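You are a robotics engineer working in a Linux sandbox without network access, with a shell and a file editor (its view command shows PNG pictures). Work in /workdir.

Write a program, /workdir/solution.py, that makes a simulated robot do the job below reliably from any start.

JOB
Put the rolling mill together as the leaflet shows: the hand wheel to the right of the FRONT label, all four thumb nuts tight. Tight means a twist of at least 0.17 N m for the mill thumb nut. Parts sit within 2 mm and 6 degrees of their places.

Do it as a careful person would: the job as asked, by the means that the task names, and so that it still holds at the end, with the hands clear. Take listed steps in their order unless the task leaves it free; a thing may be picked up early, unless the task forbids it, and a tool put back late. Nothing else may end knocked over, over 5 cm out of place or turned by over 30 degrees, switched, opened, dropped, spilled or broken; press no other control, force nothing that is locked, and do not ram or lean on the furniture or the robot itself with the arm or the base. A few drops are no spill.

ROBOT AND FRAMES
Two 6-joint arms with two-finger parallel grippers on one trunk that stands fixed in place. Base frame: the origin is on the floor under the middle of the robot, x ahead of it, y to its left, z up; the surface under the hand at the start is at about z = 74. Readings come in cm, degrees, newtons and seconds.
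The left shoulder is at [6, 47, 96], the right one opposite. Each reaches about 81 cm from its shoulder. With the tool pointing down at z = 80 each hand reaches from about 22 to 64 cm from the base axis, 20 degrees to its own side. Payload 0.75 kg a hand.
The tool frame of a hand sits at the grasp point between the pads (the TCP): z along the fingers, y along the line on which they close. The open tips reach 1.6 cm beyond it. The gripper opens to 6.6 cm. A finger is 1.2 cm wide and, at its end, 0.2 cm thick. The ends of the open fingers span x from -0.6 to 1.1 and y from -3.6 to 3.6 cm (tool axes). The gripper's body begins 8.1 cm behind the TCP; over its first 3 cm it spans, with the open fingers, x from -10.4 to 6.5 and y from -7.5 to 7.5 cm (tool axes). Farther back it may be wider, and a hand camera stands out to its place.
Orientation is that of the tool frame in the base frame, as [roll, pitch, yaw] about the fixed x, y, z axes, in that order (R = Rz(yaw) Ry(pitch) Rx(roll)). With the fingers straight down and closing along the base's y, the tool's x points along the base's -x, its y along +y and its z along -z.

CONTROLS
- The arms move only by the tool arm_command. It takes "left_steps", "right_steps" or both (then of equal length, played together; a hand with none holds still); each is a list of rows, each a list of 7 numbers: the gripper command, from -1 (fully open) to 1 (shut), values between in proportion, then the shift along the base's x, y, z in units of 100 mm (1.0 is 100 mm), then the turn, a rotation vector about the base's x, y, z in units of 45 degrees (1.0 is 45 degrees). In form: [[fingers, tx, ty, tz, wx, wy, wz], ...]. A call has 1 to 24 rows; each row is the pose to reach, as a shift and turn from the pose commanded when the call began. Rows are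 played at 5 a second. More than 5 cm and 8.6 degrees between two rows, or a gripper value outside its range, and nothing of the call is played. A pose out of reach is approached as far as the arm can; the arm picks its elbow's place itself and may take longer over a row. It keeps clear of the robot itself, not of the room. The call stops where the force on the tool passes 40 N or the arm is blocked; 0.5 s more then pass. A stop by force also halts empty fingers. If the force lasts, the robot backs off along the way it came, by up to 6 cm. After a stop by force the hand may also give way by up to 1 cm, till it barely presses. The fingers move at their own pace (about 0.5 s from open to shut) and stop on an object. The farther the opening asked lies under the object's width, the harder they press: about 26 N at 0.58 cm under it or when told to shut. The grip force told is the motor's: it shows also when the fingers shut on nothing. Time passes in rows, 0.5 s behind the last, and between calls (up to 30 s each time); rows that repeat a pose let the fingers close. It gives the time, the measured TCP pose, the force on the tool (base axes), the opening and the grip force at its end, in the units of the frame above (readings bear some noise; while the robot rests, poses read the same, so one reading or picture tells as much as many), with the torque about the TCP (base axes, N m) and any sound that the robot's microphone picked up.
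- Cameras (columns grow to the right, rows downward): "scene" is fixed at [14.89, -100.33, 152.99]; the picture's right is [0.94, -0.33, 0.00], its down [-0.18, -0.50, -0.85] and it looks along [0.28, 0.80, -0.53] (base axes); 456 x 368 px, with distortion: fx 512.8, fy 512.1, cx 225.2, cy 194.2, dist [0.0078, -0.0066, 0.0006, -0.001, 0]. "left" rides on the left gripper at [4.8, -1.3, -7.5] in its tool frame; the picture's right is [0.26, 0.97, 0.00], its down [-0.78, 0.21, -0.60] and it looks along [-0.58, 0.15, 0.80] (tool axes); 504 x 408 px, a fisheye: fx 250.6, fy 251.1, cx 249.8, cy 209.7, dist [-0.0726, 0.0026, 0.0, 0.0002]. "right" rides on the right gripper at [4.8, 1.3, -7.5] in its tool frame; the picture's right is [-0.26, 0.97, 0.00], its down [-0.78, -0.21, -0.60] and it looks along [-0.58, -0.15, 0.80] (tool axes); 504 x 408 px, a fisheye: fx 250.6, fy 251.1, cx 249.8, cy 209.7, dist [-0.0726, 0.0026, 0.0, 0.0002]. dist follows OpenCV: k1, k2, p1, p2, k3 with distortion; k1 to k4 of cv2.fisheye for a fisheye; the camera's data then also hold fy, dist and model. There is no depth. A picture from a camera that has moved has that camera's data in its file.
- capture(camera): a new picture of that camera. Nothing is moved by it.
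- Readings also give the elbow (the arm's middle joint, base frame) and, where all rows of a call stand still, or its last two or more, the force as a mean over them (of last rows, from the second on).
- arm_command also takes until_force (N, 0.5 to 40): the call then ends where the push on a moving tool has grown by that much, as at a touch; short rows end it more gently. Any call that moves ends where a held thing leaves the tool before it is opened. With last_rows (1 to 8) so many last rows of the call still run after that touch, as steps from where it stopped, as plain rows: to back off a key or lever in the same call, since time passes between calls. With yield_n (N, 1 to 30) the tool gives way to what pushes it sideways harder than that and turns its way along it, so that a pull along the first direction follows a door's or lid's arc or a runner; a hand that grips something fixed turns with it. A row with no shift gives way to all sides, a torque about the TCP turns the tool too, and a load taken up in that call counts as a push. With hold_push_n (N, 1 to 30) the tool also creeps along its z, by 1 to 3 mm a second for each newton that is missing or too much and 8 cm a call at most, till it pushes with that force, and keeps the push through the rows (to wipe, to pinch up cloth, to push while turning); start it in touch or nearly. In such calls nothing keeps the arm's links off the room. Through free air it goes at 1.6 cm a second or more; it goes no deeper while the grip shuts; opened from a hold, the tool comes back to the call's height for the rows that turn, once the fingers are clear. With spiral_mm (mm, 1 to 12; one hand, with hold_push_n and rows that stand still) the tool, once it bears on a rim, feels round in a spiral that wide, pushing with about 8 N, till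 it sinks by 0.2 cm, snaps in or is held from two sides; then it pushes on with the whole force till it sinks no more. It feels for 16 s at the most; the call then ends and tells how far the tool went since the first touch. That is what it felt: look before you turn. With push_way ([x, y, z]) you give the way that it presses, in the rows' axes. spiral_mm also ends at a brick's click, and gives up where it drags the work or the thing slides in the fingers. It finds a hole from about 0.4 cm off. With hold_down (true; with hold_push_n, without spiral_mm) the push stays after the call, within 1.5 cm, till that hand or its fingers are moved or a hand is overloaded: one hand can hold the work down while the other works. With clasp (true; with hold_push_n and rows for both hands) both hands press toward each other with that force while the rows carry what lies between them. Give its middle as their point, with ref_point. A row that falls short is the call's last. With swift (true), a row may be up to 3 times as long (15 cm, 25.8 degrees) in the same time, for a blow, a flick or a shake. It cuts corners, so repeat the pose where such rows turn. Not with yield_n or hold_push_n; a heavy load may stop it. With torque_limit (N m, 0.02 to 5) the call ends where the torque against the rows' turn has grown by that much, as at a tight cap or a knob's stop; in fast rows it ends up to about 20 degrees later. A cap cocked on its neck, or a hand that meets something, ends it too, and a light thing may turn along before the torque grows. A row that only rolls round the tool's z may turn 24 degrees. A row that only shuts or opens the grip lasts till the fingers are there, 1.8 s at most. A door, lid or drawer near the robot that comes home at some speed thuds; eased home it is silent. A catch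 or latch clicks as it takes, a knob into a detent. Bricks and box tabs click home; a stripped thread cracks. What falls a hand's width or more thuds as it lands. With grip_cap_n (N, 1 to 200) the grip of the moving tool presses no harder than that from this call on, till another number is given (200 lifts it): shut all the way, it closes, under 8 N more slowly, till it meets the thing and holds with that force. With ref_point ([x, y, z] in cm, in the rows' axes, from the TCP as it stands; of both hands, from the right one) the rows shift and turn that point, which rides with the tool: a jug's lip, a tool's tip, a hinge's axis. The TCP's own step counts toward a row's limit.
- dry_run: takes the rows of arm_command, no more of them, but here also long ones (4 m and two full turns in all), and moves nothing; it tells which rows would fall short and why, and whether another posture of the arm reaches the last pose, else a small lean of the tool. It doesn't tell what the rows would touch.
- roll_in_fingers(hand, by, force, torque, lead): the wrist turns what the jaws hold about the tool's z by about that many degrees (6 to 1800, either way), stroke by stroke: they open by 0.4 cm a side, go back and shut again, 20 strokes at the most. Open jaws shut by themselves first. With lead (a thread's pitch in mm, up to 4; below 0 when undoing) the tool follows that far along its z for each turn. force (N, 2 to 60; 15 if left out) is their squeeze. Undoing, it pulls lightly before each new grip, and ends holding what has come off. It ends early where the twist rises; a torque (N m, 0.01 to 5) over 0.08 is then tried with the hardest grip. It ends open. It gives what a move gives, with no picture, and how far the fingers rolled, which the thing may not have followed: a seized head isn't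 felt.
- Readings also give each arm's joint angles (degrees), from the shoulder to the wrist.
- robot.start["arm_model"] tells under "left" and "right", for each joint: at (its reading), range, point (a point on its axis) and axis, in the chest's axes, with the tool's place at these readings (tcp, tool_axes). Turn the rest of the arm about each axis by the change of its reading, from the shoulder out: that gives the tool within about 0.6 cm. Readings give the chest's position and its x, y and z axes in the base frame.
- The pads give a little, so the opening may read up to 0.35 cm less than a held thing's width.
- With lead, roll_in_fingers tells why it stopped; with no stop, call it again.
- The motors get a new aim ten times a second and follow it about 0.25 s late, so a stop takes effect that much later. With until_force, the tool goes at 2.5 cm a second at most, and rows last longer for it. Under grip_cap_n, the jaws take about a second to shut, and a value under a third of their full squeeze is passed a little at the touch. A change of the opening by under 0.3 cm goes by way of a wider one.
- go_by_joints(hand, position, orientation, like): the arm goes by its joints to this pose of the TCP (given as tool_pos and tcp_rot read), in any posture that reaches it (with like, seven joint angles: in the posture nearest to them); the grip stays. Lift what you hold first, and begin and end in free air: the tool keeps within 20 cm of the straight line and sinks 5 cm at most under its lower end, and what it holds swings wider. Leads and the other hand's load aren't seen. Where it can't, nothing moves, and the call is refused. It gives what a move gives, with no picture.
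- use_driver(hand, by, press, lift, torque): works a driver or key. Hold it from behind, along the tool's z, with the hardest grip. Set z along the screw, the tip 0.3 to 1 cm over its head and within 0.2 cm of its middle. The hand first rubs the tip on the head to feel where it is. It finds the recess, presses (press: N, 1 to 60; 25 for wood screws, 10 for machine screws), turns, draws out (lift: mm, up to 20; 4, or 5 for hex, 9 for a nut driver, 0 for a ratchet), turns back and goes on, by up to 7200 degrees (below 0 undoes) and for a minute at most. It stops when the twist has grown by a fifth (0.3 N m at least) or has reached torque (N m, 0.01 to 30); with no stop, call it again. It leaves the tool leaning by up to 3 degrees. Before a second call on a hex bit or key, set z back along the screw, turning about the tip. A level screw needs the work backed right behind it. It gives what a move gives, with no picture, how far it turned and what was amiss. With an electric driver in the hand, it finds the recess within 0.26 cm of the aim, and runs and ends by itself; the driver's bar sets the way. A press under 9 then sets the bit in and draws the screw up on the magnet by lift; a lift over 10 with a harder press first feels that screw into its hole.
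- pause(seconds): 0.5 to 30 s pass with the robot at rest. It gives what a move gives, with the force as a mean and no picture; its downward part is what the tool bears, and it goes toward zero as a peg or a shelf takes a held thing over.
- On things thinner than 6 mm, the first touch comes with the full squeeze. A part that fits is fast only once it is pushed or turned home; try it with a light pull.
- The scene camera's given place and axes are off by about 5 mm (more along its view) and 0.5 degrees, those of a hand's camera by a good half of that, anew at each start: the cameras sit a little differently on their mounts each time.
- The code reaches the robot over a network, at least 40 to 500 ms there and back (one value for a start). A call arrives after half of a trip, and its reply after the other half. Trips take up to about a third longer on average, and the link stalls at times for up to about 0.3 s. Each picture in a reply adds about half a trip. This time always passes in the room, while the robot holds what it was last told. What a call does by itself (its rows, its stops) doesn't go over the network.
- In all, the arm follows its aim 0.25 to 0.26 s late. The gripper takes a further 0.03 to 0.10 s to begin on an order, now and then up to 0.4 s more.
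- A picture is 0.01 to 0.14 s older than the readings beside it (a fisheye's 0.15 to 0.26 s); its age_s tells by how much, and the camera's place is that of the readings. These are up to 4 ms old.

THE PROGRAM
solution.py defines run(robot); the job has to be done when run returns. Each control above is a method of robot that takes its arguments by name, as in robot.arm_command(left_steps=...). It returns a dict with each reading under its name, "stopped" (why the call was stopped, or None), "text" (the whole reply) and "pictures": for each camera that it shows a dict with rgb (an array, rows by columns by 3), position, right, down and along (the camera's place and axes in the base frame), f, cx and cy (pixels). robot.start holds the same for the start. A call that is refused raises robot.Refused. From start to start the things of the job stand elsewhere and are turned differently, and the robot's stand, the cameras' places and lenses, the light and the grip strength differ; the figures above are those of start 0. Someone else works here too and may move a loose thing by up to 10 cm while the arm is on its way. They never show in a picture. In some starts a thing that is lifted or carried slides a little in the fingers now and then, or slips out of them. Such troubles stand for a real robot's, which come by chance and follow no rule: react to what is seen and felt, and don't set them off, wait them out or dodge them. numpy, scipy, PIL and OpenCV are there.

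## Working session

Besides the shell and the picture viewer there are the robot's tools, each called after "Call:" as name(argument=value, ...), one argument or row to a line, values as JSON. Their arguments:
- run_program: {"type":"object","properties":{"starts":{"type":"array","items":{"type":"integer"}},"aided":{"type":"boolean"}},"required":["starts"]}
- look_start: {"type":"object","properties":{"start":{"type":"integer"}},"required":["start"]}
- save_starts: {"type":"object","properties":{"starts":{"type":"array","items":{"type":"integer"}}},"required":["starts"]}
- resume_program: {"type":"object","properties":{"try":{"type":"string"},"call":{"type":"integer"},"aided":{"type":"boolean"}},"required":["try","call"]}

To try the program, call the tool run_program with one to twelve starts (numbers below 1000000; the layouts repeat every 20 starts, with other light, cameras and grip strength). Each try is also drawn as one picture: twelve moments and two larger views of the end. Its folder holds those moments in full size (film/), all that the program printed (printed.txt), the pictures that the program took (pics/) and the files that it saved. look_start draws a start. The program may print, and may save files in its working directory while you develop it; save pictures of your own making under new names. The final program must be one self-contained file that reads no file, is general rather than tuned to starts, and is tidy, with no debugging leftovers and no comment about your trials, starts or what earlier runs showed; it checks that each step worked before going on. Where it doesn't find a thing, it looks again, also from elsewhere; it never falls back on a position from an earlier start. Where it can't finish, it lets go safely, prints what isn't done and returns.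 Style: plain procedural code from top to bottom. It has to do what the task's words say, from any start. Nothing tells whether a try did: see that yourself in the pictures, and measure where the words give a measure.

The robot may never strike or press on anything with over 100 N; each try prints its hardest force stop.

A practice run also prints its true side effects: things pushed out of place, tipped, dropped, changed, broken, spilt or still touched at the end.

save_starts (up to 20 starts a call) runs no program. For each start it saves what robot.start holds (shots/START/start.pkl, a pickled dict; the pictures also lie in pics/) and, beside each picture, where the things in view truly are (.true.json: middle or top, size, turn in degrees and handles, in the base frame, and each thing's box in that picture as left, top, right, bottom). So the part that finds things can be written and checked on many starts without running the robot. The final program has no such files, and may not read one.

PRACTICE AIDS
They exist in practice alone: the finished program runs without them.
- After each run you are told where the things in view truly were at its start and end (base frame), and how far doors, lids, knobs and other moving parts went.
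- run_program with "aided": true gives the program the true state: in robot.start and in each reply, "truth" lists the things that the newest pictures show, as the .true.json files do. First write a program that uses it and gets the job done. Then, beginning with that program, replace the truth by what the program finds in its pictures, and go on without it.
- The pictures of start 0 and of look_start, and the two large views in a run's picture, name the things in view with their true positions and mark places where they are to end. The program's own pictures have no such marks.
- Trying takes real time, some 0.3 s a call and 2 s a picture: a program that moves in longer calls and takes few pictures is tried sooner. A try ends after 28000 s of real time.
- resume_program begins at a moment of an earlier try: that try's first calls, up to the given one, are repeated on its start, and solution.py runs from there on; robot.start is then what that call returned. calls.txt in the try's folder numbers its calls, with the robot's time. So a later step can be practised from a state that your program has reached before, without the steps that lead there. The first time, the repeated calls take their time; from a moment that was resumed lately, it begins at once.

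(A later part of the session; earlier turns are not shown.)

```bash
cd /workdir/src && cat p1_geometry.py p2_shapes.py p2c_parts.py p3a_view.py
```

```text
"""Assembles the rolling mill. Lengths are in cm, angles in radians unless named otherwise.

A pose is a 4 x 4 matrix. The mill's own frame has its origin under the middle of the base plate,
x from the FRONT label to the back and y along the rollers, away from the hand wheel.
"""
import functools
import itertools

import cv2
import numpy as np
from scipy.optimize import least_squares, minimize
from scipy.spatial import ConvexHull, cKDTree
from scipy.spatial.transform import Rotation

# ---------------------------------------------------------------- geometry and kinematics

DEG = np.pi / 180
X, Y, Z = np.eye(3)
SIDE = {'left': -1.0, 'right': 1.0}
OTHER = {'left': 'right', 'right': 'left'}
SHOULDER = {'left': np.array([6.0, 47.0, 96.0]), 'right': np.array([6.0, -47.0, 96.0])}
UPPER_ARM, FOREARM, HAND, CRANK = 30.58, 29.98, 19.98, 11.31 * DEG
JOINT_LOW = np.array([-100, -60, 28, -110, 14, -160]) * DEG
JOINT_HIGH = np.array([100, 70, 150, 110, 118, 160]) * DEG
AIM_LOW = np.array([-170, -100, 18, -170, 6, -172]) * DEG
AIM_HIGH = np.array([170, 69.5, 170, 170, 124, 172]) * DEG


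def unit(v):
    return v / (np.linalg.norm(v, axis=-1, keepdims=True) + 1e-12)


def length(v):
    return np.linalg.norm(v, axis=-1)


def turn(w):
    """Rotation matrix of a rotation vector."""
    return cv2.Rodrigues(np.array(w, float))[0]


def turn_of(R):
    return Rotation.from_matrix(R).as_rotvec()


def turn_onto(a, b):
    """Shortest rotation that takes direction a to direction b."""
    axis = np.cross(a, b)
    return turn(unit(axis) * np.arctan2(length(axis), np.dot(a, b)))


def pose(p=(0, 0, 0), R=np.eye(3)):
    T = np.eye(4)
    T[:3, :3], T[:3, 3] = R, p
    return T


def spun(w):
    return pose(R=turn(w))


def inv(T):
    return pose(-T[:3, :3].T @ T[:3, 3], T[:3, :3].T)


def apply(T, points):
    return np.asarray(points, float) @ T[:3, :3].T + T[:3, 3]


def raised(T, height):
    return pose(height * Z) @ T


def step_of(T):
    return np.r_[T[:3, 3], turn_of(T[:3, :3])]


def stepped(T, step):
    return T @ pose(step[:3], turn(step[3:]))


def heading(v):
    return np.arctan2(v[..., 1], v[..., 0])


def tilt_of(T):
    return np.arccos(np.clip(T[..., 2, 2], -1, 1))


def links(hand, q):
    """Elbow, wrist, the six joint axes and the tool pose at the joint angles q."""
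    side, R, axes = SIDE[hand], np.eye(3), []
    for axis, angle in zip((side * Z, Y, Y, side * Z, Y, side * Z), q):
        axes.append(R @ axis)
        R = R @ turn(axis * angle)
        if len(axes) == 2:
            elbow = SHOULDER[hand] + UPPER_ARM * R @ turn(Y * CRANK)[:, 2]
    wrist = elbow + FOREARM * side * axes[3]
    return elbow, wrist, np.array(axes), pose(wrist + HAND * R[:, 2], R)


def forward(hand, q):
    return links(hand, q)[3]


def joints_for(hand, T):
    """Joint angles, elbow up, for a tool pose or an array of them. Out of reach the elbow comes out almost straight."""
    w = T[..., :3, 3] - HAND * T[..., :3, 2] - SHOULDER[hand]
    c = np.clip((length(w) ** 2 - UPPER_ARM ** 2 - FOREARM ** 2) / (2 * UPPER_ARM * FOREARM), -1, 0.975)
    waist, bend = heading(w), np.arccos(c)
    rise = np.arctan2(length(w[..., :2]), w[..., 2]) - np.arctan2(FOREARM * np.sin(bend), UPPER_ARM + FOREARM * c)
    cw, sw, cp, sp = np.cos(waist), np.sin(waist), np.cos(rise + bend), np.sin(rise + bend)
    M = np.stack([cw * cp, sw * cp, -sp, -sw, cw, 0 * cw, cw * sp, sw * sp, cp], -1).reshape(*w.shape, 3) @ T[..., :3, :3]
    return np.stack([SIDE[hand] * waist, rise - CRANK, bend + CRANK, SIDE[hand] * heading(M[..., 2]),
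                     tilt_of(M), SIDE[hand] * np.arctan2(M[..., 2, 1], -M[..., 2, 0])], -1)


def project(lens, points):
    """Pixels of points given in a camera's axes."""
    x, y, z = points[..., 0], points[..., 1], points[..., 2]
    k = lens['dist']
    if lens['model'] == 'fisheye':
        r = np.hypot(x, y) + 1e-9
        a = np.arctan2(r, z)
        s = a * (1 + a * a * (k[0] + a * a * (k[1] + a * a * (k[2] + a * a * k[3])))) / r
    else:
        z = np.maximum(z, 1.0)
        rr = np.minimum((x * x + y * y) / (z * z), 1.5)
        s = (1 + rr * (k[0] + rr * k[1])) / z
    return np.stack([lens['f'] * s * x + lens['cx'], lens['fy'] * s * y + lens['cy']], -1)


def rays(lens, pixels):
    """Unit directions, in a camera's axes, through pixels."""
    pixels = np.asarray(pixels, float)
    x, y = (pixels[..., 0] - lens['cx']) / lens['f'], (pixels[..., 1] - lens['cy']) / lens['fy']
    k = lens['dist']
    a = d = np.hypot(x, y) + 1e-9
    for _ in range(10):
        aa = np.minimum(a * a, 2.5)
        a = d / (1 + aa * (k[0] + aa * (k[1] + (aa * (k[2] + aa * k[3]) if lens['model'] == 'fisheye' else 0))))
    if lens['model'] != 'fisheye':
        a = np.arctan(a)
    return np.stack([np.sin(a) * x / d, np.sin(a) * y / d, np.cos(a)], -1)


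# ---------------------------------------------------------------- shapes of the parts
# A shape is a table of edge samples and a list of convex solids, each given by its corners.
# Columns of a sample: core point, tangent, the two face normals, rounding radius, paint.

GREEN, BLUE, BRONZE, BRASS, RED, IRON, STEEL, ANY = range(8)


def samples(points, tangents, first, second, rounding, paint):
    points, tangents, first, second = np.broadcast_arrays(points, tangents, first, second)
    inset = (first + second) / (1 + np.sum(first * second, -1, keepdims=True))
    return np.c_[points - rounding * inset, tangents, first, second, np.tile([rounding, paint], (len(points), 1))]


def edge(a, b, first, second, rounding, paint, spacing=0.22):
    a, b = np.array(a, float), np.array(b, float)
    count = max(1, round(length(b - a) / spacing - 0.513))
    along = (np.arange(count)[:, None] + 0.75) / (count + 0.5)
    return samples(a + along * (b - a), unit(b - a), first, second, rounding, paint)


def ring(x, y, z, radius, facing, rounding, paint, bore=False):
    """Rim of a round end face that looks up (facing 1) or down (-1), or of a bore in it."""
    a = np.linspace(0, 2 * np.pi, max(12, round(26.1 * radius)), endpoint=False)
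    out = np.c_[np.cos(a), np.sin(a), 0 * a]
    return samples(radius * out + [x, y, z], np.cross(Z, out), facing * Z, -out if bore else out, rounding, paint)


def barrel(x, y, low, high, radius, paint):
    """The two outlines of an upright cylinder."""
    return np.vstack([edge((x, y, a), (x, y, b), 0 * Z, 0 * Z, radius, paint) for a, b in ((low, high), (high, low))])


def outline(corners, z, facing, rounding, paint, spacing=0.22):
    """Rim of a level face along corners that run counterclockwise."""
    corners = np.c_[corners, np.full(len(corners), z)]
    return np.vstack([edge(a, b, facing * Z, unit(np.cross(b - a, Z)), rounding, paint, spacing)
                      for a, b in zip(corners, corners[1:])])


def uprights(corners, low, high, rounding, paint, spacing=0.22):
    """The upright edges at the convex corners of a counterclockwise polygon."""
    corners = np.c_[corners, np.zeros(len(corners))]
    out = unit(np.cross(np.roll(corners, -1, 0) - corners, Z))
    return np.vstack([edge(c + low * Z, c + high * Z, m, n, rounding, paint, spacing)
                      for c, m, n in zip(corners, np.roll(out, 1, 0), out) if np.cross(m, n)[2] > 0.1])


def plate(corners, low, high, rounding, paint, spacing=0.22):
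    closed = np.vstack([corners, corners[:1]])
    return np.vstack([outline(closed, high, 1, rounding, paint, spacing),
                      outline(closed, low, -1, rounding, paint, spacing),
                      uprights(corners, low, high, rounding, paint, spacing)])


def moved(T, table):
    R = T[:3, :3].T
    return np.c_[apply(T, table[:, :3]), table[:, 3:6] @ R, table[:, 6:9] @ R, table[:, 9:12] @ R, table[:, 12:]]


def oblong(xs, ys):
    return np.array([(min(xs), min(ys)), (max(xs), min(ys)), (max(xs), max(ys)), (min(xs), max(ys))])


def letter_h(x, y, notch_x, notch_y):
    half = np.array([(x, -y), (x, -notch_y), (notch_x, -notch_y), (notch_x, notch_y), (x, notch_y), (x, y)])
    return np.vstack([half, -half])


def box(xs, ys, zs):
    return np.array([(x, y, z) for x in xs for y in ys for z in zs], float)


def drum(x, y, low, high, radius):
    return np.array([(x + radius * np.cos(a), y + radius * np.sin(a), z)
                     for a in np.linspace(0, 2 * np.pi, 6 if radius < 0.5 else 12, endpoint=False) for z in (low, high)])


def faces_of(corners):
    return np.unique(ConvexHull(corners).equations.round(4), axis=0)


def cloud_of(solids):
    """Points spread over solids, for collision checks."""
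    shares = np.linspace(0, 1, 13)[:, None, None, None]
    points = np.vstack([(shares * s + (1 - shares) * s[:, None]).reshape(-1, 3) for s in solids])
    points = points[np.argsort(-length(points))]
    return points[np.unique(np.round(points / 0.6), axis=0, return_index=True)[1]]


def shape(edges, solids):
    return {'edges': np.vstack(edges), 'solids': solids, 'faces': [faces_of(s) for s in solids],
            'corners': np.vstack(solids), 'cloud': cloud_of(solids)}


CORNERS = ((1, -1), (1, 1), (-1, -1), (-1, 1))
STUDS = [(4.3 * i, 4.2 * j) for i, j in CORNERS]
POST_TOP, STUD_TOP = 10.5, 12.7
TABLE, BOARD, STAND, STAND_FRONT = 74.0, 74.8, 86.5, 18.0
BOARD_SPAN = np.array([(-19.3, 12.8), (-30.0, 30.0)])
CRADLES = [(8.7, 21.0, 3.1), (1.4, 21.0, 3.1)]


def frame_shape():
    edges = [plate(oblong((-6.25, 6.25), (-7.5, 7.5)), 0, 1.2, 0.25, GREEN, 0.6)]
    solids = [box((-6.25, 6.25), (-7.5, 7.5), (0, 1.2))]
    for (i, j), stud in zip(CORNERS, STUDS):
        xs, ys = (1.4 * i, 5.3 * i), (3.3 * j, 5.1 * j)
        post = oblong(xs, ys)
        rising = uprights(post, 1.2, POST_TOP, 0.08, GREEN, 0.5)
        edges += [outline(np.vstack([post, post[:1]]), POST_TOP, 1, 0.08, GREEN, 0.3),
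                  rising[(abs(rising[:, 0]) > 3) | (rising[:, 2] > 3.7)],
                  edge((-1.4, ys[i > 0], 3.3), (1.4, ys[i > 0], 3.3), Z, i * j * Y, 0.08, GREEN, 0.4),
                  barrel(*stud, POST_TOP, STUD_TOP, 0.28, STEEL), ring(*stud, STUD_TOP, 0.28, 1, 0.08, STEEL)]
        solids += [box(xs, ys, (0, POST_TOP)), drum(*stud, POST_TOP, STUD_TOP, 0.28)]
    return shape(edges, solids + [box((-1.4, 1.4), (3.3 * j, 5.1 * j), (0, 3.3)) for j in (-1, 1)])


def block_shape(paint, height, grooves):
    """A bearing block, grooved in its top (1), its bottom (-1) or both."""
    top, plan, groove = height / 2, letter_h(1.67, 1.235, 1.3, 0.95), 0.735
    edges = [uprights(plan, -top, top, 0.01, paint)]
    for facing in (1, -1):
        if facing in grooves:
            land = np.vstack([(groove, -1.235), plan[:6], (groove, 1.235), (groove, -1.235)])
            a = np.linspace(0.2, np.pi - 0.2, 9)
            out = np.c_[np.cos(a), 0 * a, -facing * np.sin(a)]
            for s in (1, -1):
                edges += [outline(s * land, facing * top, facing, 0.01, paint),
                          samples(groove * out + [0, 1.235 * s, facing * top], np.cross(Y, out), s * Y, -out, 0.01, paint)]
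        else:
            edges.append(outline(np.vstack([plan, plan[:1]]), facing * top, facing, 0.01, paint))
    solids = [box((-groove, groove), (-1.235, 1.235), [f * (top - groove * (f in grooves)) for f in (-1, 1)])]
    solids += [box((s * groove, s * 1.3), (-1.235, 1.235), (-top, top)) for s in (1, -1)]
    return shape(edges, solids + [box((1.3 * i, 1.67 * i), (0.95 * j, 1.235 * j), (-top, top)) for i, j in CORNERS])


def rod(T, low, high, radius, rounding, paint):
    """Edges and solid of a cylinder along the z axis of T."""
    edges = [barrel(0, 0, low, high, radius, paint), ring(0, 0, high, radius, 1, rounding, paint),
             ring(0, 0, low, radius, -1, rounding, paint)]
    return moved(T, np.vstack(edges)), apply(T, drum(0, 0, low, high, radius))


def roller_shape(with_wheel):
    steps = [(-6.8 if with_wheel else -5.8, 5.8, 0.7, 0.1, STEEL), (-2.88, 2.88, 1.5, 0.15, STEEL)]
    steps += [(-7.56, -6.48, 2.8, 0.1, RED)] * with_wheel
    return shape(*zip(*[rod(spun(-90 * DEG * X), *step) for step in steps]))


def cog(teeth, low):
    """Edges and solids of a toothed disc."""
    root, tip = 0.15 * teeth - 0.3, 0.15 * teeth + 0.25
    tooth = [(root, -0.32, 0), (tip, -0.09, 0), (tip, 0.09, 0), (root, 0.32, 0)]
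    rim = np.vstack([apply(spun(Z * 2 * np.pi * k / teeth), tooth)[:, :2] for k in range(teeth)])
    bars = [np.array([(*s * p, z) for p in rim[k:k + 4] for s in (1, -1) for z in (low, low + 0.8)])
            for k in range(0, 2 * teeth, 4)]
    return [plate(rim, low, low + 0.8, 0.02, IRON, 0.3)], [drum(0, 0, low, low + 0.8, root)] + bars


def gear_shape():
    edges, solids = cog(16, -1.0)
    edges += [ring(0, 0, 1.0, 1.0, 1, 0.04, ANY), barrel(0, 0, -0.2, 1.0, 1.0, ANY), ring(0, 0, -0.2, 1.0, 1, 0, ANY),
              ring(0, 0, 1.0, 0.41, 1, 0, ANY, bore=True)]
    return shape(edges, solids + [drum(0, 0, -0.2, 1.0, 1.0)])


def handle_shape():
    edges, solids = cog(12, -2.4)
    bar_edges, bar = rod(pose(1.56 * Z, turn(90 * DEG * Y)), -3.4, 3.4, 0.535, 0.2, RED)
    edges += [ring(0, 0, 2.4, 0.8, 1, 0.2, IRON), barrel(0, 0, -1.6, 2.4, 0.8, IRON), bar_edges]
    return shape(edges, solids + [drum(0, 0, -1.6, 2.4, 0.8), bar])


def yoke_shape():
    edges = [plate(letter_h(5.4, 5.4, 1.49, 3.02), -1.35, -0.65, 0.01, GREEN, 0.4)]
    edges += [ring(*stud, -0.65, 0.355, 1, 0, ANY, bore=True) for stud in STUDS]
    solids = [box((-1.49, 1.49), (-5.4, 5.4), (-1.35, -0.65))]
    solids += [box((-5.4, 5.4), (3.02 * j, 5.4 * j), (-1.35, -0.65)) for j in (1, -1)]
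    for y in (-4.2, 0, 4.2):
        edges += [ring(0, y, -0.44, 0.89, 1, 0.02, STEEL), barrel(0, y, -0.44, 1.28, 0.34, STEEL),
                  ring(0, y, 1.28, 0.34, 1, 0.12, STEEL)]
        solids += [drum(0, y, -0.65, -0.44, 0.89), drum(0, y, -0.44, 1.28, 0.34)]
    return shape(edges, solids)


def nut_shape():
    head_edges, head = rod(pose(), -0.2, 0.7, 1.2, 0.08, BRASS)
    edges = [head_edges, ring(0, 0, 0.7, 0.302, 1, 0, ANY, bore=True), ring(0, 0, -0.7, 0.75, -1, 0.03, BRASS)]
    return shape(edges, [head, drum(0, 0, -0.7, -0.2, 0.75)])


def board_shape():
    """The rests for the rollers and the yoke, which stand on the board around the frame's own place."""
    rests = [box((-1.8, 1.8), (3.7 * j, 4.8 * j), (-3.1, 0.2)) + cradle for cradle in CRADLES for j in (1, -1)]
    rests += [box((2.5, 8.5), (y - 0.8, y + 0.8), (0, 1.0)) for y in (-15.7, -24.2)]
    return shape([plate(oblong(*BOARD_SPAN), TABLE - BOARD, 0, 0.02, ANY, 2.0)], rests)


SHAPES = {'board': board_shape(), 'frame': frame_shape(), 'bronze': block_shape(BRONZE, 1.56, (1,)),
          'wheel': roller_shape(True), 'double': block_shape(BRASS, 3.06, (1, -1)), 'roller': roller_shape(False),
          'cap': block_shape(BLUE, 2.35, (-1,)), 'yoke': yoke_shape(), 'nut': nut_shape(), 'gear': gear_shape(),
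          'handle': handle_shape()}


# ---------------------------------------------------------------- pictures
# A view is a picture with its slopes, and with the hand's joint angles at the time.

OPPONENT = np.float32([[0.3, 0.5, 0.2], [0.9, -0.9, 0], [0.4, 0.4, -0.8]])
BOARD_TINT = (0.15, 0.26)


def make_view(hand, picture, q, gap):
    eye = arms[hand]['eye']
    lens = {key: picture[key] for key in ('f', 'fy', 'cx', 'cy', 'dist', 'model')}
    if 'clear' not in arms[hand]:
        rows, columns = np.indices(picture['rgb'].shape[:2])
        clear = np.hypot(columns - lens['cx'], rows - lens['cy']) < 246
        clear &= rays(lens, np.dstack([columns, rows])) @ eye[2, :3] > 0.08
        arms[hand]['clear'] = np.pad(clear[3:-3, 3:-3], 3)
    soft = cv2.GaussianBlur(picture['rgb'].astype(np.float32), (0, 0), 0.7)
    channels = cv2.transform(soft, OPPONENT)
    gx, gy = (cv2.Sobel(channels, -1, dx, 1 - dx).round().astype(np.int16) for dx in (1, 0))
    return {'hand': hand, 'q': q, 'lens': lens, 'rgb': soft.astype(np.uint8), 'gx': gx, 'gy': gy, 'paints': {},
            'floor': 12 + 0.12 * channels[..., 0], 'clear': arms[hand]['clear'],
            'fingers': faces_in(inv(eye), [faces_of(solid) for solid in finger_solids(gap, 0.08)])}


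def tint_of(rgb):
    """Red over green and green over blue, as logarithms."""
    return -np.diff(np.log(rgb.astype(np.float32) + 8))


def paint_map(view, paint, glints=True):
    """How well each pixel suits a paint, from 0 to 255. With glints, the paint may also look white or dull."""
    if (paint, glints) not in view['paints']:
        a, b = np.moveaxis(tint_of(view['rgb']) - np.float32(arms[view['hand']]['tint']), 2, 0)
        blue = view['rgb'][..., 2].astype(np.float32)
        around = cv2.resize(cv2.medianBlur(view['rgb'][::4, ::4, 2].copy(), 31), blue.shape[::-1])
        white = np.minimum(blue - 215, blue - around - 30) / 250
        tests = {GREEN: (-0.21 - a, b - a - 0.02, b + 0.3),
                 BLUE: (-0.27 - a - b, -0.14 - b) if glints else (-0.52 - a - b, -0.3 - b, -0.15 - a),
                 BRONZE: (a - 0.2, b - 0.08, b - a + 0.3, 1.1 * a + 0.12 - b),
                 BRASS: (b - 0.21, b - 1.2 * a - 0.1),
                 RED: (a - 0.22, a - b - 0.27),
                 IRON: (-0.14 - b, b + 0.42, 0.17 - abs(a + 0.13), (225 - view['rgb'][..., 1].astype(np.float32)) / 250),
                 STEEL: (0.2 - 0.3 * blue / (around + np.float32(1)), 0.18 - abs(a), 0.35 - abs(b))}
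        suits = np.minimum.reduce(tests[paint])
        if glints and paint in (BRONZE, BRASS, IRON):
            suits = np.maximum(suits, white)
        view['paints'][paint, glints] = np.clip(128 + 1800 * suits, 0, 255).astype(np.uint8)
    return view['paints'][paint, glints]
DRAW=__import__('collections').deque(maxlen=1)  # dev
```

```bash
cd /workdir/src && cat p3_fit.py p4_eye.py p5_motion.py
```

```text
# ---------------------------------------------------------------- fitting shapes to pictures

def finger_solids(gap, margin=0.0):
    """The two fingers as convex solids in the tool frame."""
    blade = [(0.87, 0, 1.5), (-0.12, 0, 1.5), (0.87, 0.21, 1.5), (-0.12, 0.21, 1.5), (-2.72, 0.73, -5.7),
             (-2.72, 2.65, -5.7), (1.95, 0.55, -3.9), (1.95, 2.55, -3.9), (-2.05, 2.55, -3.9), (2.0, 0.73, -5.7),
             (2.0, 2.65, -5.7)]
    heel = [(x, y, z) for x, z in ((1.8, -3.8), (2.65, -4.6), (2.8, -5.2), (2.6, -5.8), (2.0, -8.1), (-2.2, -8.1))
            for y in (0.15 - 0.1 * z, 2.67)]
    parts = [p + margin * np.sign(p - p.mean(0)) * [1, 0.5, 1] for p in (np.array(blade), np.array(heel))]
    return [(p + [0, gap / 2, 0]) * [1, s, 1] for p in parts for s in (1, -1)]


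def faces_in(T, faces):
    return [f @ inv(T) for f in faces]


def hidden(points, faces):
    """Which points (camera axes) have one of the convex solids between them and the camera."""
    planes = np.vstack(faces).astype(np.float32)
    first = np.cumsum([0] + [len(f) for f in faces[:-1]])
    rate = planes[:, :3] @ points.T.astype(np.float32)
    cross = -planes[:, 3:] / np.where(rate == 0, 1e-9, rate)
    enter = np.maximum.reduceat(np.where(rate < 0, cross, 0), first)
    leave = np.minimum.reduceat(np.where(rate >= 0, cross, 1), first)
    return (np.minimum(leave, 1) - np.maximum(enter, 0) > 0.002).any(0)


def cross_rows(a, b):
    return a[:, [1, 2, 0]] * b[:, [2, 0, 1]] - a[:, [2, 0, 1]] * b[:, [1, 2, 0]]


def visible_edges(view, form, T, screens):
    """Edge samples of a shape at T (camera axes) that the view shows, with their pixels and outward normals."""
    e = form['edges']
    sight = unit(e[:, :3] - inv(T)[:3, 3])
    first, second = np.sum(e[:, 6:9] * sight, 1), np.sum(e[:, 9:12] * sight, 1)
    between = unit(e[:, 6:9] + e[:, 9:12])
    across = cross_rows(e[:, 3:6], sight)
    keep = (np.minimum(first, second) <= 0) & (length(across) > 0.2)
    across = unit(across) * np.where(np.sum(across * between, 1) < 0, -1, 1)[:, None]
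    crease = np.maximum(first, second) < -0.05
    out = np.where(crease[:, None], between, across)
    points = e[:, :3] + e[:, 12:13] * out
    seen = apply(T, points)
    pixels = project(view['lens'], seen)
    column, row = np.clip(pixels.round().astype(int), 0, np.array(view['clear'].shape[::-1]) - 1).T
    keep = np.flatnonzero(keep & view['clear'][row, column])
    own = faces_in(T, form['faces'])
    keep = keep[~hidden(apply(T, points[keep] + (0.03 + 0.5 * np.minimum(e[keep, 12:13], 0.1)) * out[keep]), own + screens)]
    along = project(view['lens'], seen[keep] + 0.01 * e[keep, 3:6] @ T[:3, :3].T) - pixels[keep]
    normals = unit(along[:, ::-1] * [1, -1])
    beside = seen[keep] + 0.012 * length(seen[keep])[:, None] * across[keep] @ T[:3, :3].T
    normals *= np.sign(np.sum(normals * (project(view['lens'], beside) - pixels[keep]), 1, keepdims=True))
    return {'points': points[keep], 'pixels': pixels[keep], 'normals': normals, 'paint': e[keep, 13].astype(int),
            'crease': crease[keep], 'rim': ~crease[keep] & ~hidden(4 * beside, own),
            'weight': np.minimum(1, 10 * length(along)), 'index': keep, 'out': out[keep]}


def read_pixels(image, pixels):
    return cv2.remap(image, pixels.astype(np.float32), None, cv2.INTER_LINEAR, borderMode=cv2.BORDER_REPLICATE)


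def edge_candidates(view, edges, reach):
    """For each edge sample: offsets along its normal where the picture has an edge, and how well each suits."""
    offsets = np.arange(-reach - 2, reach + 3.0)
    normals = edges['normals'][:, None]
    line = edges['pixels'][:, None] + offsets[:, None] * normals
    gx, gy = read_pixels(view['gx'], line), read_pixels(view['gy'], line)
    across = length(gx * normals[..., :1] + gy * normals[..., 1:])
    along = length(gy * normals[..., :1] - gx * normals[..., 1:])[:, 2:-2]
    before, here, after = across[:, 1:-3], across[:, 2:-2], across[:, 3:-1]
    where = offsets[2:-2] + np.clip(0.5 * (after - before) / np.maximum(2 * here - before - after, 1e-6), -0.5, 0.5)
    floor = read_pixels(view['floor'], line[:, 2:-2])
    strength = (here >= before) * (here > after) * here ** 2 / (here ** 2 + floor ** 2 + 2 * along ** 2)
    for paint in np.unique(edges['paint']):
        if paint < STEEL:
            rows = edges['paint'] == paint
            share = read_pixels(paint_map(view, paint), line[rows]) / 255
            inside, outside = np.maximum(share[:, :-4], share[:, 1:-3]), share[:, 4:]
            suits = np.where(edges['rim'][rows, None], inside * (1 - 0.8 * outside), np.maximum(inside, outside))
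            strength[rows] *= 0.15 + 0.85 * suits
    return where, strength


def edge_rates(lens, T, points, normals):
    """Pixels of the points, and how far a step of the shape in its own axes moves each along its normal."""
    seen = apply(T, points)
    pixels = project(lens, seen)
    shift = np.sum((project(lens, seen[:, None] + 1e-3 * T[:3, :3].T) - pixels[:, None]) * normals[:, None], 2) * 1e3
    return pixels, np.c_[shift, cross_rows(points, shift)]


def fit(view, form, guess, slack, screens=(), reaches=(6, 3, 2), start=None):
    """Fits a shape's edges to a view. guess is its pose in camera axes, slack the covariance of that guess.

    Returns the pose, the share of its edges that the picture bears out, their number and the covariance."""
    T, prior = guess if start is None else start, np.linalg.inv(slack)
    result = {'pose': T, 'score': 0.0, 'count': 0.0, 'slack': slack}
    for reach in reaches:
        edges = visible_edges(view, form, T, view['fingers'] + list(screens))
        if len(edges['points']) < 8:
            return result
        where, strength = edge_candidates(view, edges, reach + 1)
        for spread in np.array([0.6, 0.45, 0.35]) * reach:
            pixels, J = edge_rates(view['lens'], T, edges['points'], edges['normals'])
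            miss = where - np.sum((pixels - edges['pixels']) * edges['normals'], 1)[:, None]
            pull = strength * np.exp(-0.5 * (miss / spread) ** 2)
            weight = edges['weight'] * pull.max(1) / max(spread, 0.7) ** 2
            miss = np.sum(pull ** 2 * miss, 1) / (np.sum(pull ** 2, 1) + 1e-12)
            H = J.T @ (J * weight[:, None]) + prior
            T = stepped(T, np.linalg.solve(H, J.T @ (weight * miss) - prior @ step_of(inv(guess) @ T)))
        count = edges['weight'].sum()
        result = {'pose': T, 'score': edges['weight'] @ pull.max(1) / (count + 3), 'count': count,
                  'slack': np.linalg.inv(H), 'edges': edges, 'miss': miss + np.sum((pixels - edges['pixels']) * edges['normals'], 1), 'pull': pull.max(1)}
    return result


def edge_maps(view):
    """How much of an edge the picture has at each pixel, for eight directions."""
    if 'maps' not in view:
        gx, gy = view['gx'].astype(np.float32), view['gy'].astype(np.float32)
        xx, xy, yy = (cv2.transform(product, np.ones((1, 3))) for product in (gx * gx, gx * gy, gy * gy))
        angles = np.arange(8, dtype=np.float32) * np.pi / 8
        slopes = [abs(c * c * xx + 2 * c * s * xy + s * s * yy) for c, s in zip(np.cos(angles), np.sin(angles))]
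        view['maps'] = [(255 * s / (s + 4 * view['floor'] ** 2 + 3 * slopes[k - 4])).astype(np.uint8)
                        for k, s in enumerate(slopes)]
    return view['maps']


def match(view, form, T, radius, screens=()):
    """Slides a shape's outline over the picture by up to radius. Returns the best match and the pose there."""
    edges = visible_edges(view, form, T, view['fingers'] + list(screens))
    if len(edges['points']) < 8:
        return 0.0, T
    reach = int(min(view['lens']['f'] * radius / length(T[:3, 3]), 50)) + 1

    def patch(image, middle):
        return cv2.getRectSubPix(image, (2 * reach + 1,) * 2, middle, patchType=cv2.CV_32F) / 255

    total, stride = 0, len(edges['points']) // 150 + 1
    for pixel, normal, paint, rim, weight in zip(*(edges[k][::stride] for k in ('pixels', 'normals', 'paint', 'rim', 'weight'))):
        strength = patch(edge_maps(view)[round(heading(normal) * 8 / np.pi) % 8], pixel)
        if paint < STEEL:
            inside, outside = (patch(paint_map(view, paint), pixel + s * normal) for s in (-1.5, 2))
            strength *= 0.15 + 0.85 * (inside * (1 - 0.8 * outside) if rim else np.maximum(inside, outside))
        total += float(weight * stride) * strength
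    _, best, _, where = cv2.minMaxLoc(total)
    sight = rays(view['lens'], project(view['lens'], T[:3, 3]) + where - reach)
    return best / (edges['weight'].sum() + 3), pose(sight * length(T[:3, 3]), T[:3, :3])


def slack_of(shift, angle):
    return np.diag(np.r_[np.broadcast_to(shift, 3), np.broadcast_to(angle, 3) * DEG] ** 2)




def finger_outline(gap):
    """Points on the edges of both fingers that the hand camera sees against the room, and their directions."""
    points, ways = [], []
    for side in (1, -1):
        for a, b, along in (((0.866, 0, 1.478), (-0.114, 0, 1.478), np.linspace(0.25, 0.75, 4)),
                            ((-0.114, 0, 1.478), (-2.725, 0.729, -5.7), np.linspace(0.05, 0.95, 24)),
                            ((1.9, 2.466, -3.7), (0.866, 0.206, 1.478), np.linspace(0.25, 0.92, 14))):
            way = np.subtract(b, a)
            points.append((a + np.outer(along, way) + gap / 2 * Y) * [1, side, 1])
            ways.append(np.tile(unit(way) * [side, 1, side], (len(along), 1)))
    return np.vstack(points), np.vstack(ways)


def calibrate_eye(hand, shots):
    """The pose of a hand camera in the tool frame, from (picture, gap) pairs that show the fingers."""
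    mount = pose((4.8, 1.27 * SIDE[hand], -7.48), turn(Z * (90 + 14.85 * SIDE[hand]) * DEG) @ turn(X * -36.65 * DEG))
    points, ways = np.array([finger_outline(gap) for _, gap in shots]).swapaxes(0, 1)

    def drawn(step):
        T = inv(stepped(mount, step))
        pixels = project(shots[0][0], apply(T, points))
        return pixels, unit(project(shots[0][0], apply(T, points + 0.01 * ways)) - pixels)[..., ::-1] * [-1, 1]

    def profiles(images, step, offsets):
        pixels, normals = drawn(step)
        lines = pixels[:, :, None] + np.array(offsets)[:, None] * normals[:, :, None]
        return np.array([read_pixels(image, line) for image, line in zip(images, lines)])

    step = np.zeros(6)
    for blur in (10, 5, 2):
        masks = [cv2.GaussianBlur(np.clip((p['rgb'].max(2) - 60.0) / 50, 0, 1), (0, 0), blur) for p, _ in shots]
        step[:3] = minimize(lambda s: np.diff(profiles(masks, np.r_[s, 0, 0, 0], (blur, -blur))).mean(), step[:3],
                            method='Nelder-Mead',
                            options={'initial_simplex': step[:3] + 0.03 * blur * np.eye(4, 3), 'xatol': 0.01}).x
    greys = [cv2.GaussianBlur(p['rgb'].mean(2), (0, 0), 0.7) for p, _ in shots]
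    for reach in (8, 5, 3, 2):
        offsets = np.arange(-reach - 1, reach + 1.1, 0.25)
        grey = profiles(greys, step, offsets)
        rise = grey[..., 4:] - grey[..., :-4]
        near = abs(np.arange(rise.shape[2]) - rise.argmax(2)[..., None]) < 6
        weight = np.maximum(rise - 0.6 * rise.max(2, keepdims=True), 0) * near + 1e-9
        pixels, normals = drawn(step)
        found = pixels + (weight @ offsets[2:-2] / weight.sum(2))[..., None] * normals
        sharp = rise.max(2) > 20
        step = least_squares(lambda s: np.r_[np.sum((drawn(s)[0] - found) * normals, 2)[sharp], s[3:] / (0.7 * DEG)],
                             step, loss='cauchy', f_scale=0.6).x
    return stepped(mount, step)


# ---------------------------------------------------------------- moving the arms
# Joint angles are those of the motors. Poses are true ones, with each arm's own errors taken out.
# A joint comes to rest off its aim by a lag, which depends on the way it last went and is learnt on the go.

TIPS = np.array([0.37, 0.0, 1.4])
OPEN = 6.6
FIRST_LAGS = np.array([[0.3, 1.6, 1.1, 0.1, 0.1, 0.3], [-0.3, 0.2, 0.1, -0.1, 0.0, -0.3]]) * DEG
STIFFNESS = np.array([5000, 20000, 22000, 6000, 3700, 1000])
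state = {}
arms = {}
parts = []


class Trouble(Exception):
    """A step did not work."""


def read_pose(hand):
    reading = state['reading']
    return pose(reading[hand + '_tool_pos'], Rotation.from_euler('xyz', reading[hand + '_tcp_rot'], True).as_matrix())


def joints(hand):
    return joints_for(hand, read_pose(hand))


def tool_at(hand, q):
    return pose(arms[hand]['error'][6:]) @ forward(hand, q + arms[hand]['error'][:6])


def joints_at(hand, T):
    return joints_for(hand, pose(-arms[hand]['error'][6:]) @ T) - arms[hand]['error'][:6]


def tool(hand):
    return tool_at(hand, joints(hand))


def gap_of(hand):
    return state['reading'][hand + '_finger_gap']


def within_limits(q, spare=0.0):
    return np.all((q > JOINT_LOW + spare * DEG) & (q < JOINT_HIGH - spare * DEG), -1)


def hanging(hand, position, lean=0.0, spin=0.0):
    """A tool pose that points down, leaning away from the shoulder and spun about itself by so many degrees."""
    outward = turn(Z * heading(position - SHOULDER[hand]))
    return pose(position, outward @ turn(Y * (180 - lean) * DEG) @ turn(Z * spin * DEG))


def play(hand, aims, **options):
    """Sends joint aims, one a row. Tells whether all were played."""
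    arm = arms[hand]
    for first in range(0, len(aims), 24):
        start, batch = forward(hand, arm['aim']), np.clip(aims[first:first + 24], AIM_LOW, AIM_HIGH)
        rows = [[1 - 2 * arm['gap'] / OPEN, *(T - start)[:3, 3] / 10, *turn_of(T[:3, :3] @ start[:3, :3].T) / (45 * DEG)]
                for T in (forward(hand, q) for q in batch)]
        state['reading'] = state['robot'].arm_command(**{hand + '_steps': np.array(rows).tolist()}, **options)
        arm['aim'] = batch[-1]
        if state['reading']['stopped'] or 'out of reach' in state['reading']['text']:
            lose_aim(hand)
        if arm['load'] and gap_of(hand) < 0.55 * arm['load']['width']:
            lose(arm['load'], 'slipped from the fingers')
        if state['reading']['stopped']:
            return False
    return True


def aim_for(hand, q, way=0):
    """The aim at which the joints, each going its way, come to rest at q while the hand exerts its force."""
    back, ahead = arms[hand]['lags']
    return q - 0.5 * (back * (1 - way) + ahead * (1 + way)) + arms[hand]['force'] @ rates_of(hand, q, TIPS)[:3] / STIFFNESS


def lose_aim(hand):
    """Notes that the robot has changed the commanded pose by itself."""
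    arms[hand].update(aim=joints(hand), sure=False)


def regain_aim(hand):
    """In free air, commands a known pose again."""
    arm = arms[hand]
    if not arm['sure']:
        aim = np.clip(aim_for(hand, joints(hand)), AIM_LOW, AIM_HIGH)
        T = forward(hand, aim)
        try:
            state['reading'] = state['robot'].go_by_joints(
                hand=hand, position=T[:3, 3].tolist(), like=np.insert(aim / DEG, 2, 0).tolist(),
                orientation=Rotation.from_matrix(T[:3, :3]).as_euler('xyz', True).tolist())
        except state['robot'].Refused:
            return
        arm.update(aim=aim, sure=not state['reading']['stopped'])


def rows_between(hand, a, b, pace):
    """Joint aims from a to b that move the tool by at most pace a row."""
    count = 1
    while True:
        aims = np.linspace(a, b, count + 1)
        poses = [forward(hand, q) for q in aims]
        steps = np.array([step_of(inv(S) @ T) for S, T in zip(poses, poses[1:])])
        excess = max(length(steps[:, :3]).max() / pace, length(steps[:, 3:]).max() / (8.2 * DEG))
        if excess <= 1:
            return list(aims[1:])
        count = int(count * excess) + 1


def follow(hand, path, pace=4.0, free=True):
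    """Moves through joint angles, aiming past each joint's lag. In free air the lags are learnt."""
    arm = arms[hand]
    if free:
        regain_aim(hand)
    last, aims = joints(hand), [arm['aim']]
    for q in path:
        way = np.sign(q - last) * (abs(q - last) > 0.02 * DEG)
        aims += rows_between(hand, aims[-1], np.clip(aim_for(hand, q, way), AIM_LOW, AIM_HIGH), pace)
        last = q
    while abs(aims[-1] - aims[-2])[:5].max() > 1.0 * DEG:
        aims.insert(-1, 0.4 * aims[-2] + 0.6 * aims[-1])
    done = play(hand, aims[1:])
    if free and not done:
        raise Trouble('the arm was stopped on its way')
    if free and arm['sure']:
        surprise = np.clip(joints(hand) - last, -0.6 * DEG, 0.6 * DEG)
        lags = arm['lags'] + surprise * (0.45 * abs(way) + 0.15 * np.array([-way, way]))
        width = FIRST_LAGS[0] - FIRST_LAGS[1]
        middle = np.clip(lags.mean(0), FIRST_LAGS[1] - 1.5 * DEG, FIRST_LAGS[0] + 1.5 * DEG)
        arm['lags'] = middle + np.outer([0.5, -0.5], np.clip(lags[0] - lags[1], 0.5 * width, 1.6 * width))
    return done


def line_of(hand, start, end, spacing=2.0):
    """Joint angles along the straight way between two tool poses."""
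    step = step_of(inv(start) @ end)
    count = int(max(length(step[:3]) / spacing, length(step[3:]) / (8 * DEG))) + 1
    return [joints_at(hand, stepped(start, step * k / count)) for k in range(1, count + 1)]


def slide(hand, T, pace=2.5, free=True):
    return follow(hand, line_of(hand, tool(hand), T), pace, free)


def rates_of(hand, q, point):
    """How each joint shifts a point on the tool and turns the tool."""
    elbow, wrist, axes, T = links(hand, q + arms[hand]['error'][:6])
    levers = apply(T, point) - np.array([SHOULDER[hand], SHOULDER[hand], elbow, wrist, wrist, wrist])
    return np.c_[cross_rows(axes, levers), axes].T


def miss_of(hand, q, T, point):
    """The shift of a point on the tool and the turn that are missing to the pose T, and how the joints make them."""
    S = tool_at(hand, q)
    return np.r_[apply(T, point) - apply(S, point), turn_of(T[:3, :3] @ S[:3, :3].T)], rates_of(hand, q, point)


def trimmed(hand, q, T, point, moving=()):
    """Joint angles nearest to the pose T by the wrist and the given other joints, and what is still missing."""
    miss, rates = miss_of(hand, q, T, point)
    rates = rates * np.isin(np.arange(6), (*moving, 3, 4, 5))
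    weights = 1 / np.array([0.02, 0.02, 0.15, DEG, DEG, 0.3 * DEG])
    step = np.linalg.lstsq(np.vstack([rates * weights[:, None], np.eye(6) / (15 * DEG)]),
                           np.r_[miss * weights, np.zeros(6)], rcond=None)[0]
    return q + step, miss - rates @ step


def settle(hand, T, point, across, height, tries=5):
    """Brings a point that rides with the tool to its place at T. The wrist sticks least and does what it can."""
    allowed = np.array([across, across, height, 1.3 * DEG, 1.3 * DEG, 0.8 * DEG])
    for _ in range(tries):
        if np.all(abs(miss_of(hand, joints(hand), T, point)[0]) < allowed):
            return
        for moving in ((), (0,), (1,), (0, 1), (0, 1, 2)):
            q, rest = trimmed(hand, joints(hand), T, point, moving)
            if np.all(abs(rest) < 0.85 * allowed):
                break
        follow(hand, [q])


def set_gap(hand, gap, **options):
    arms[hand]['gap'] = gap
    return play(hand, [arms[hand]['aim']] * 2, **options)
```

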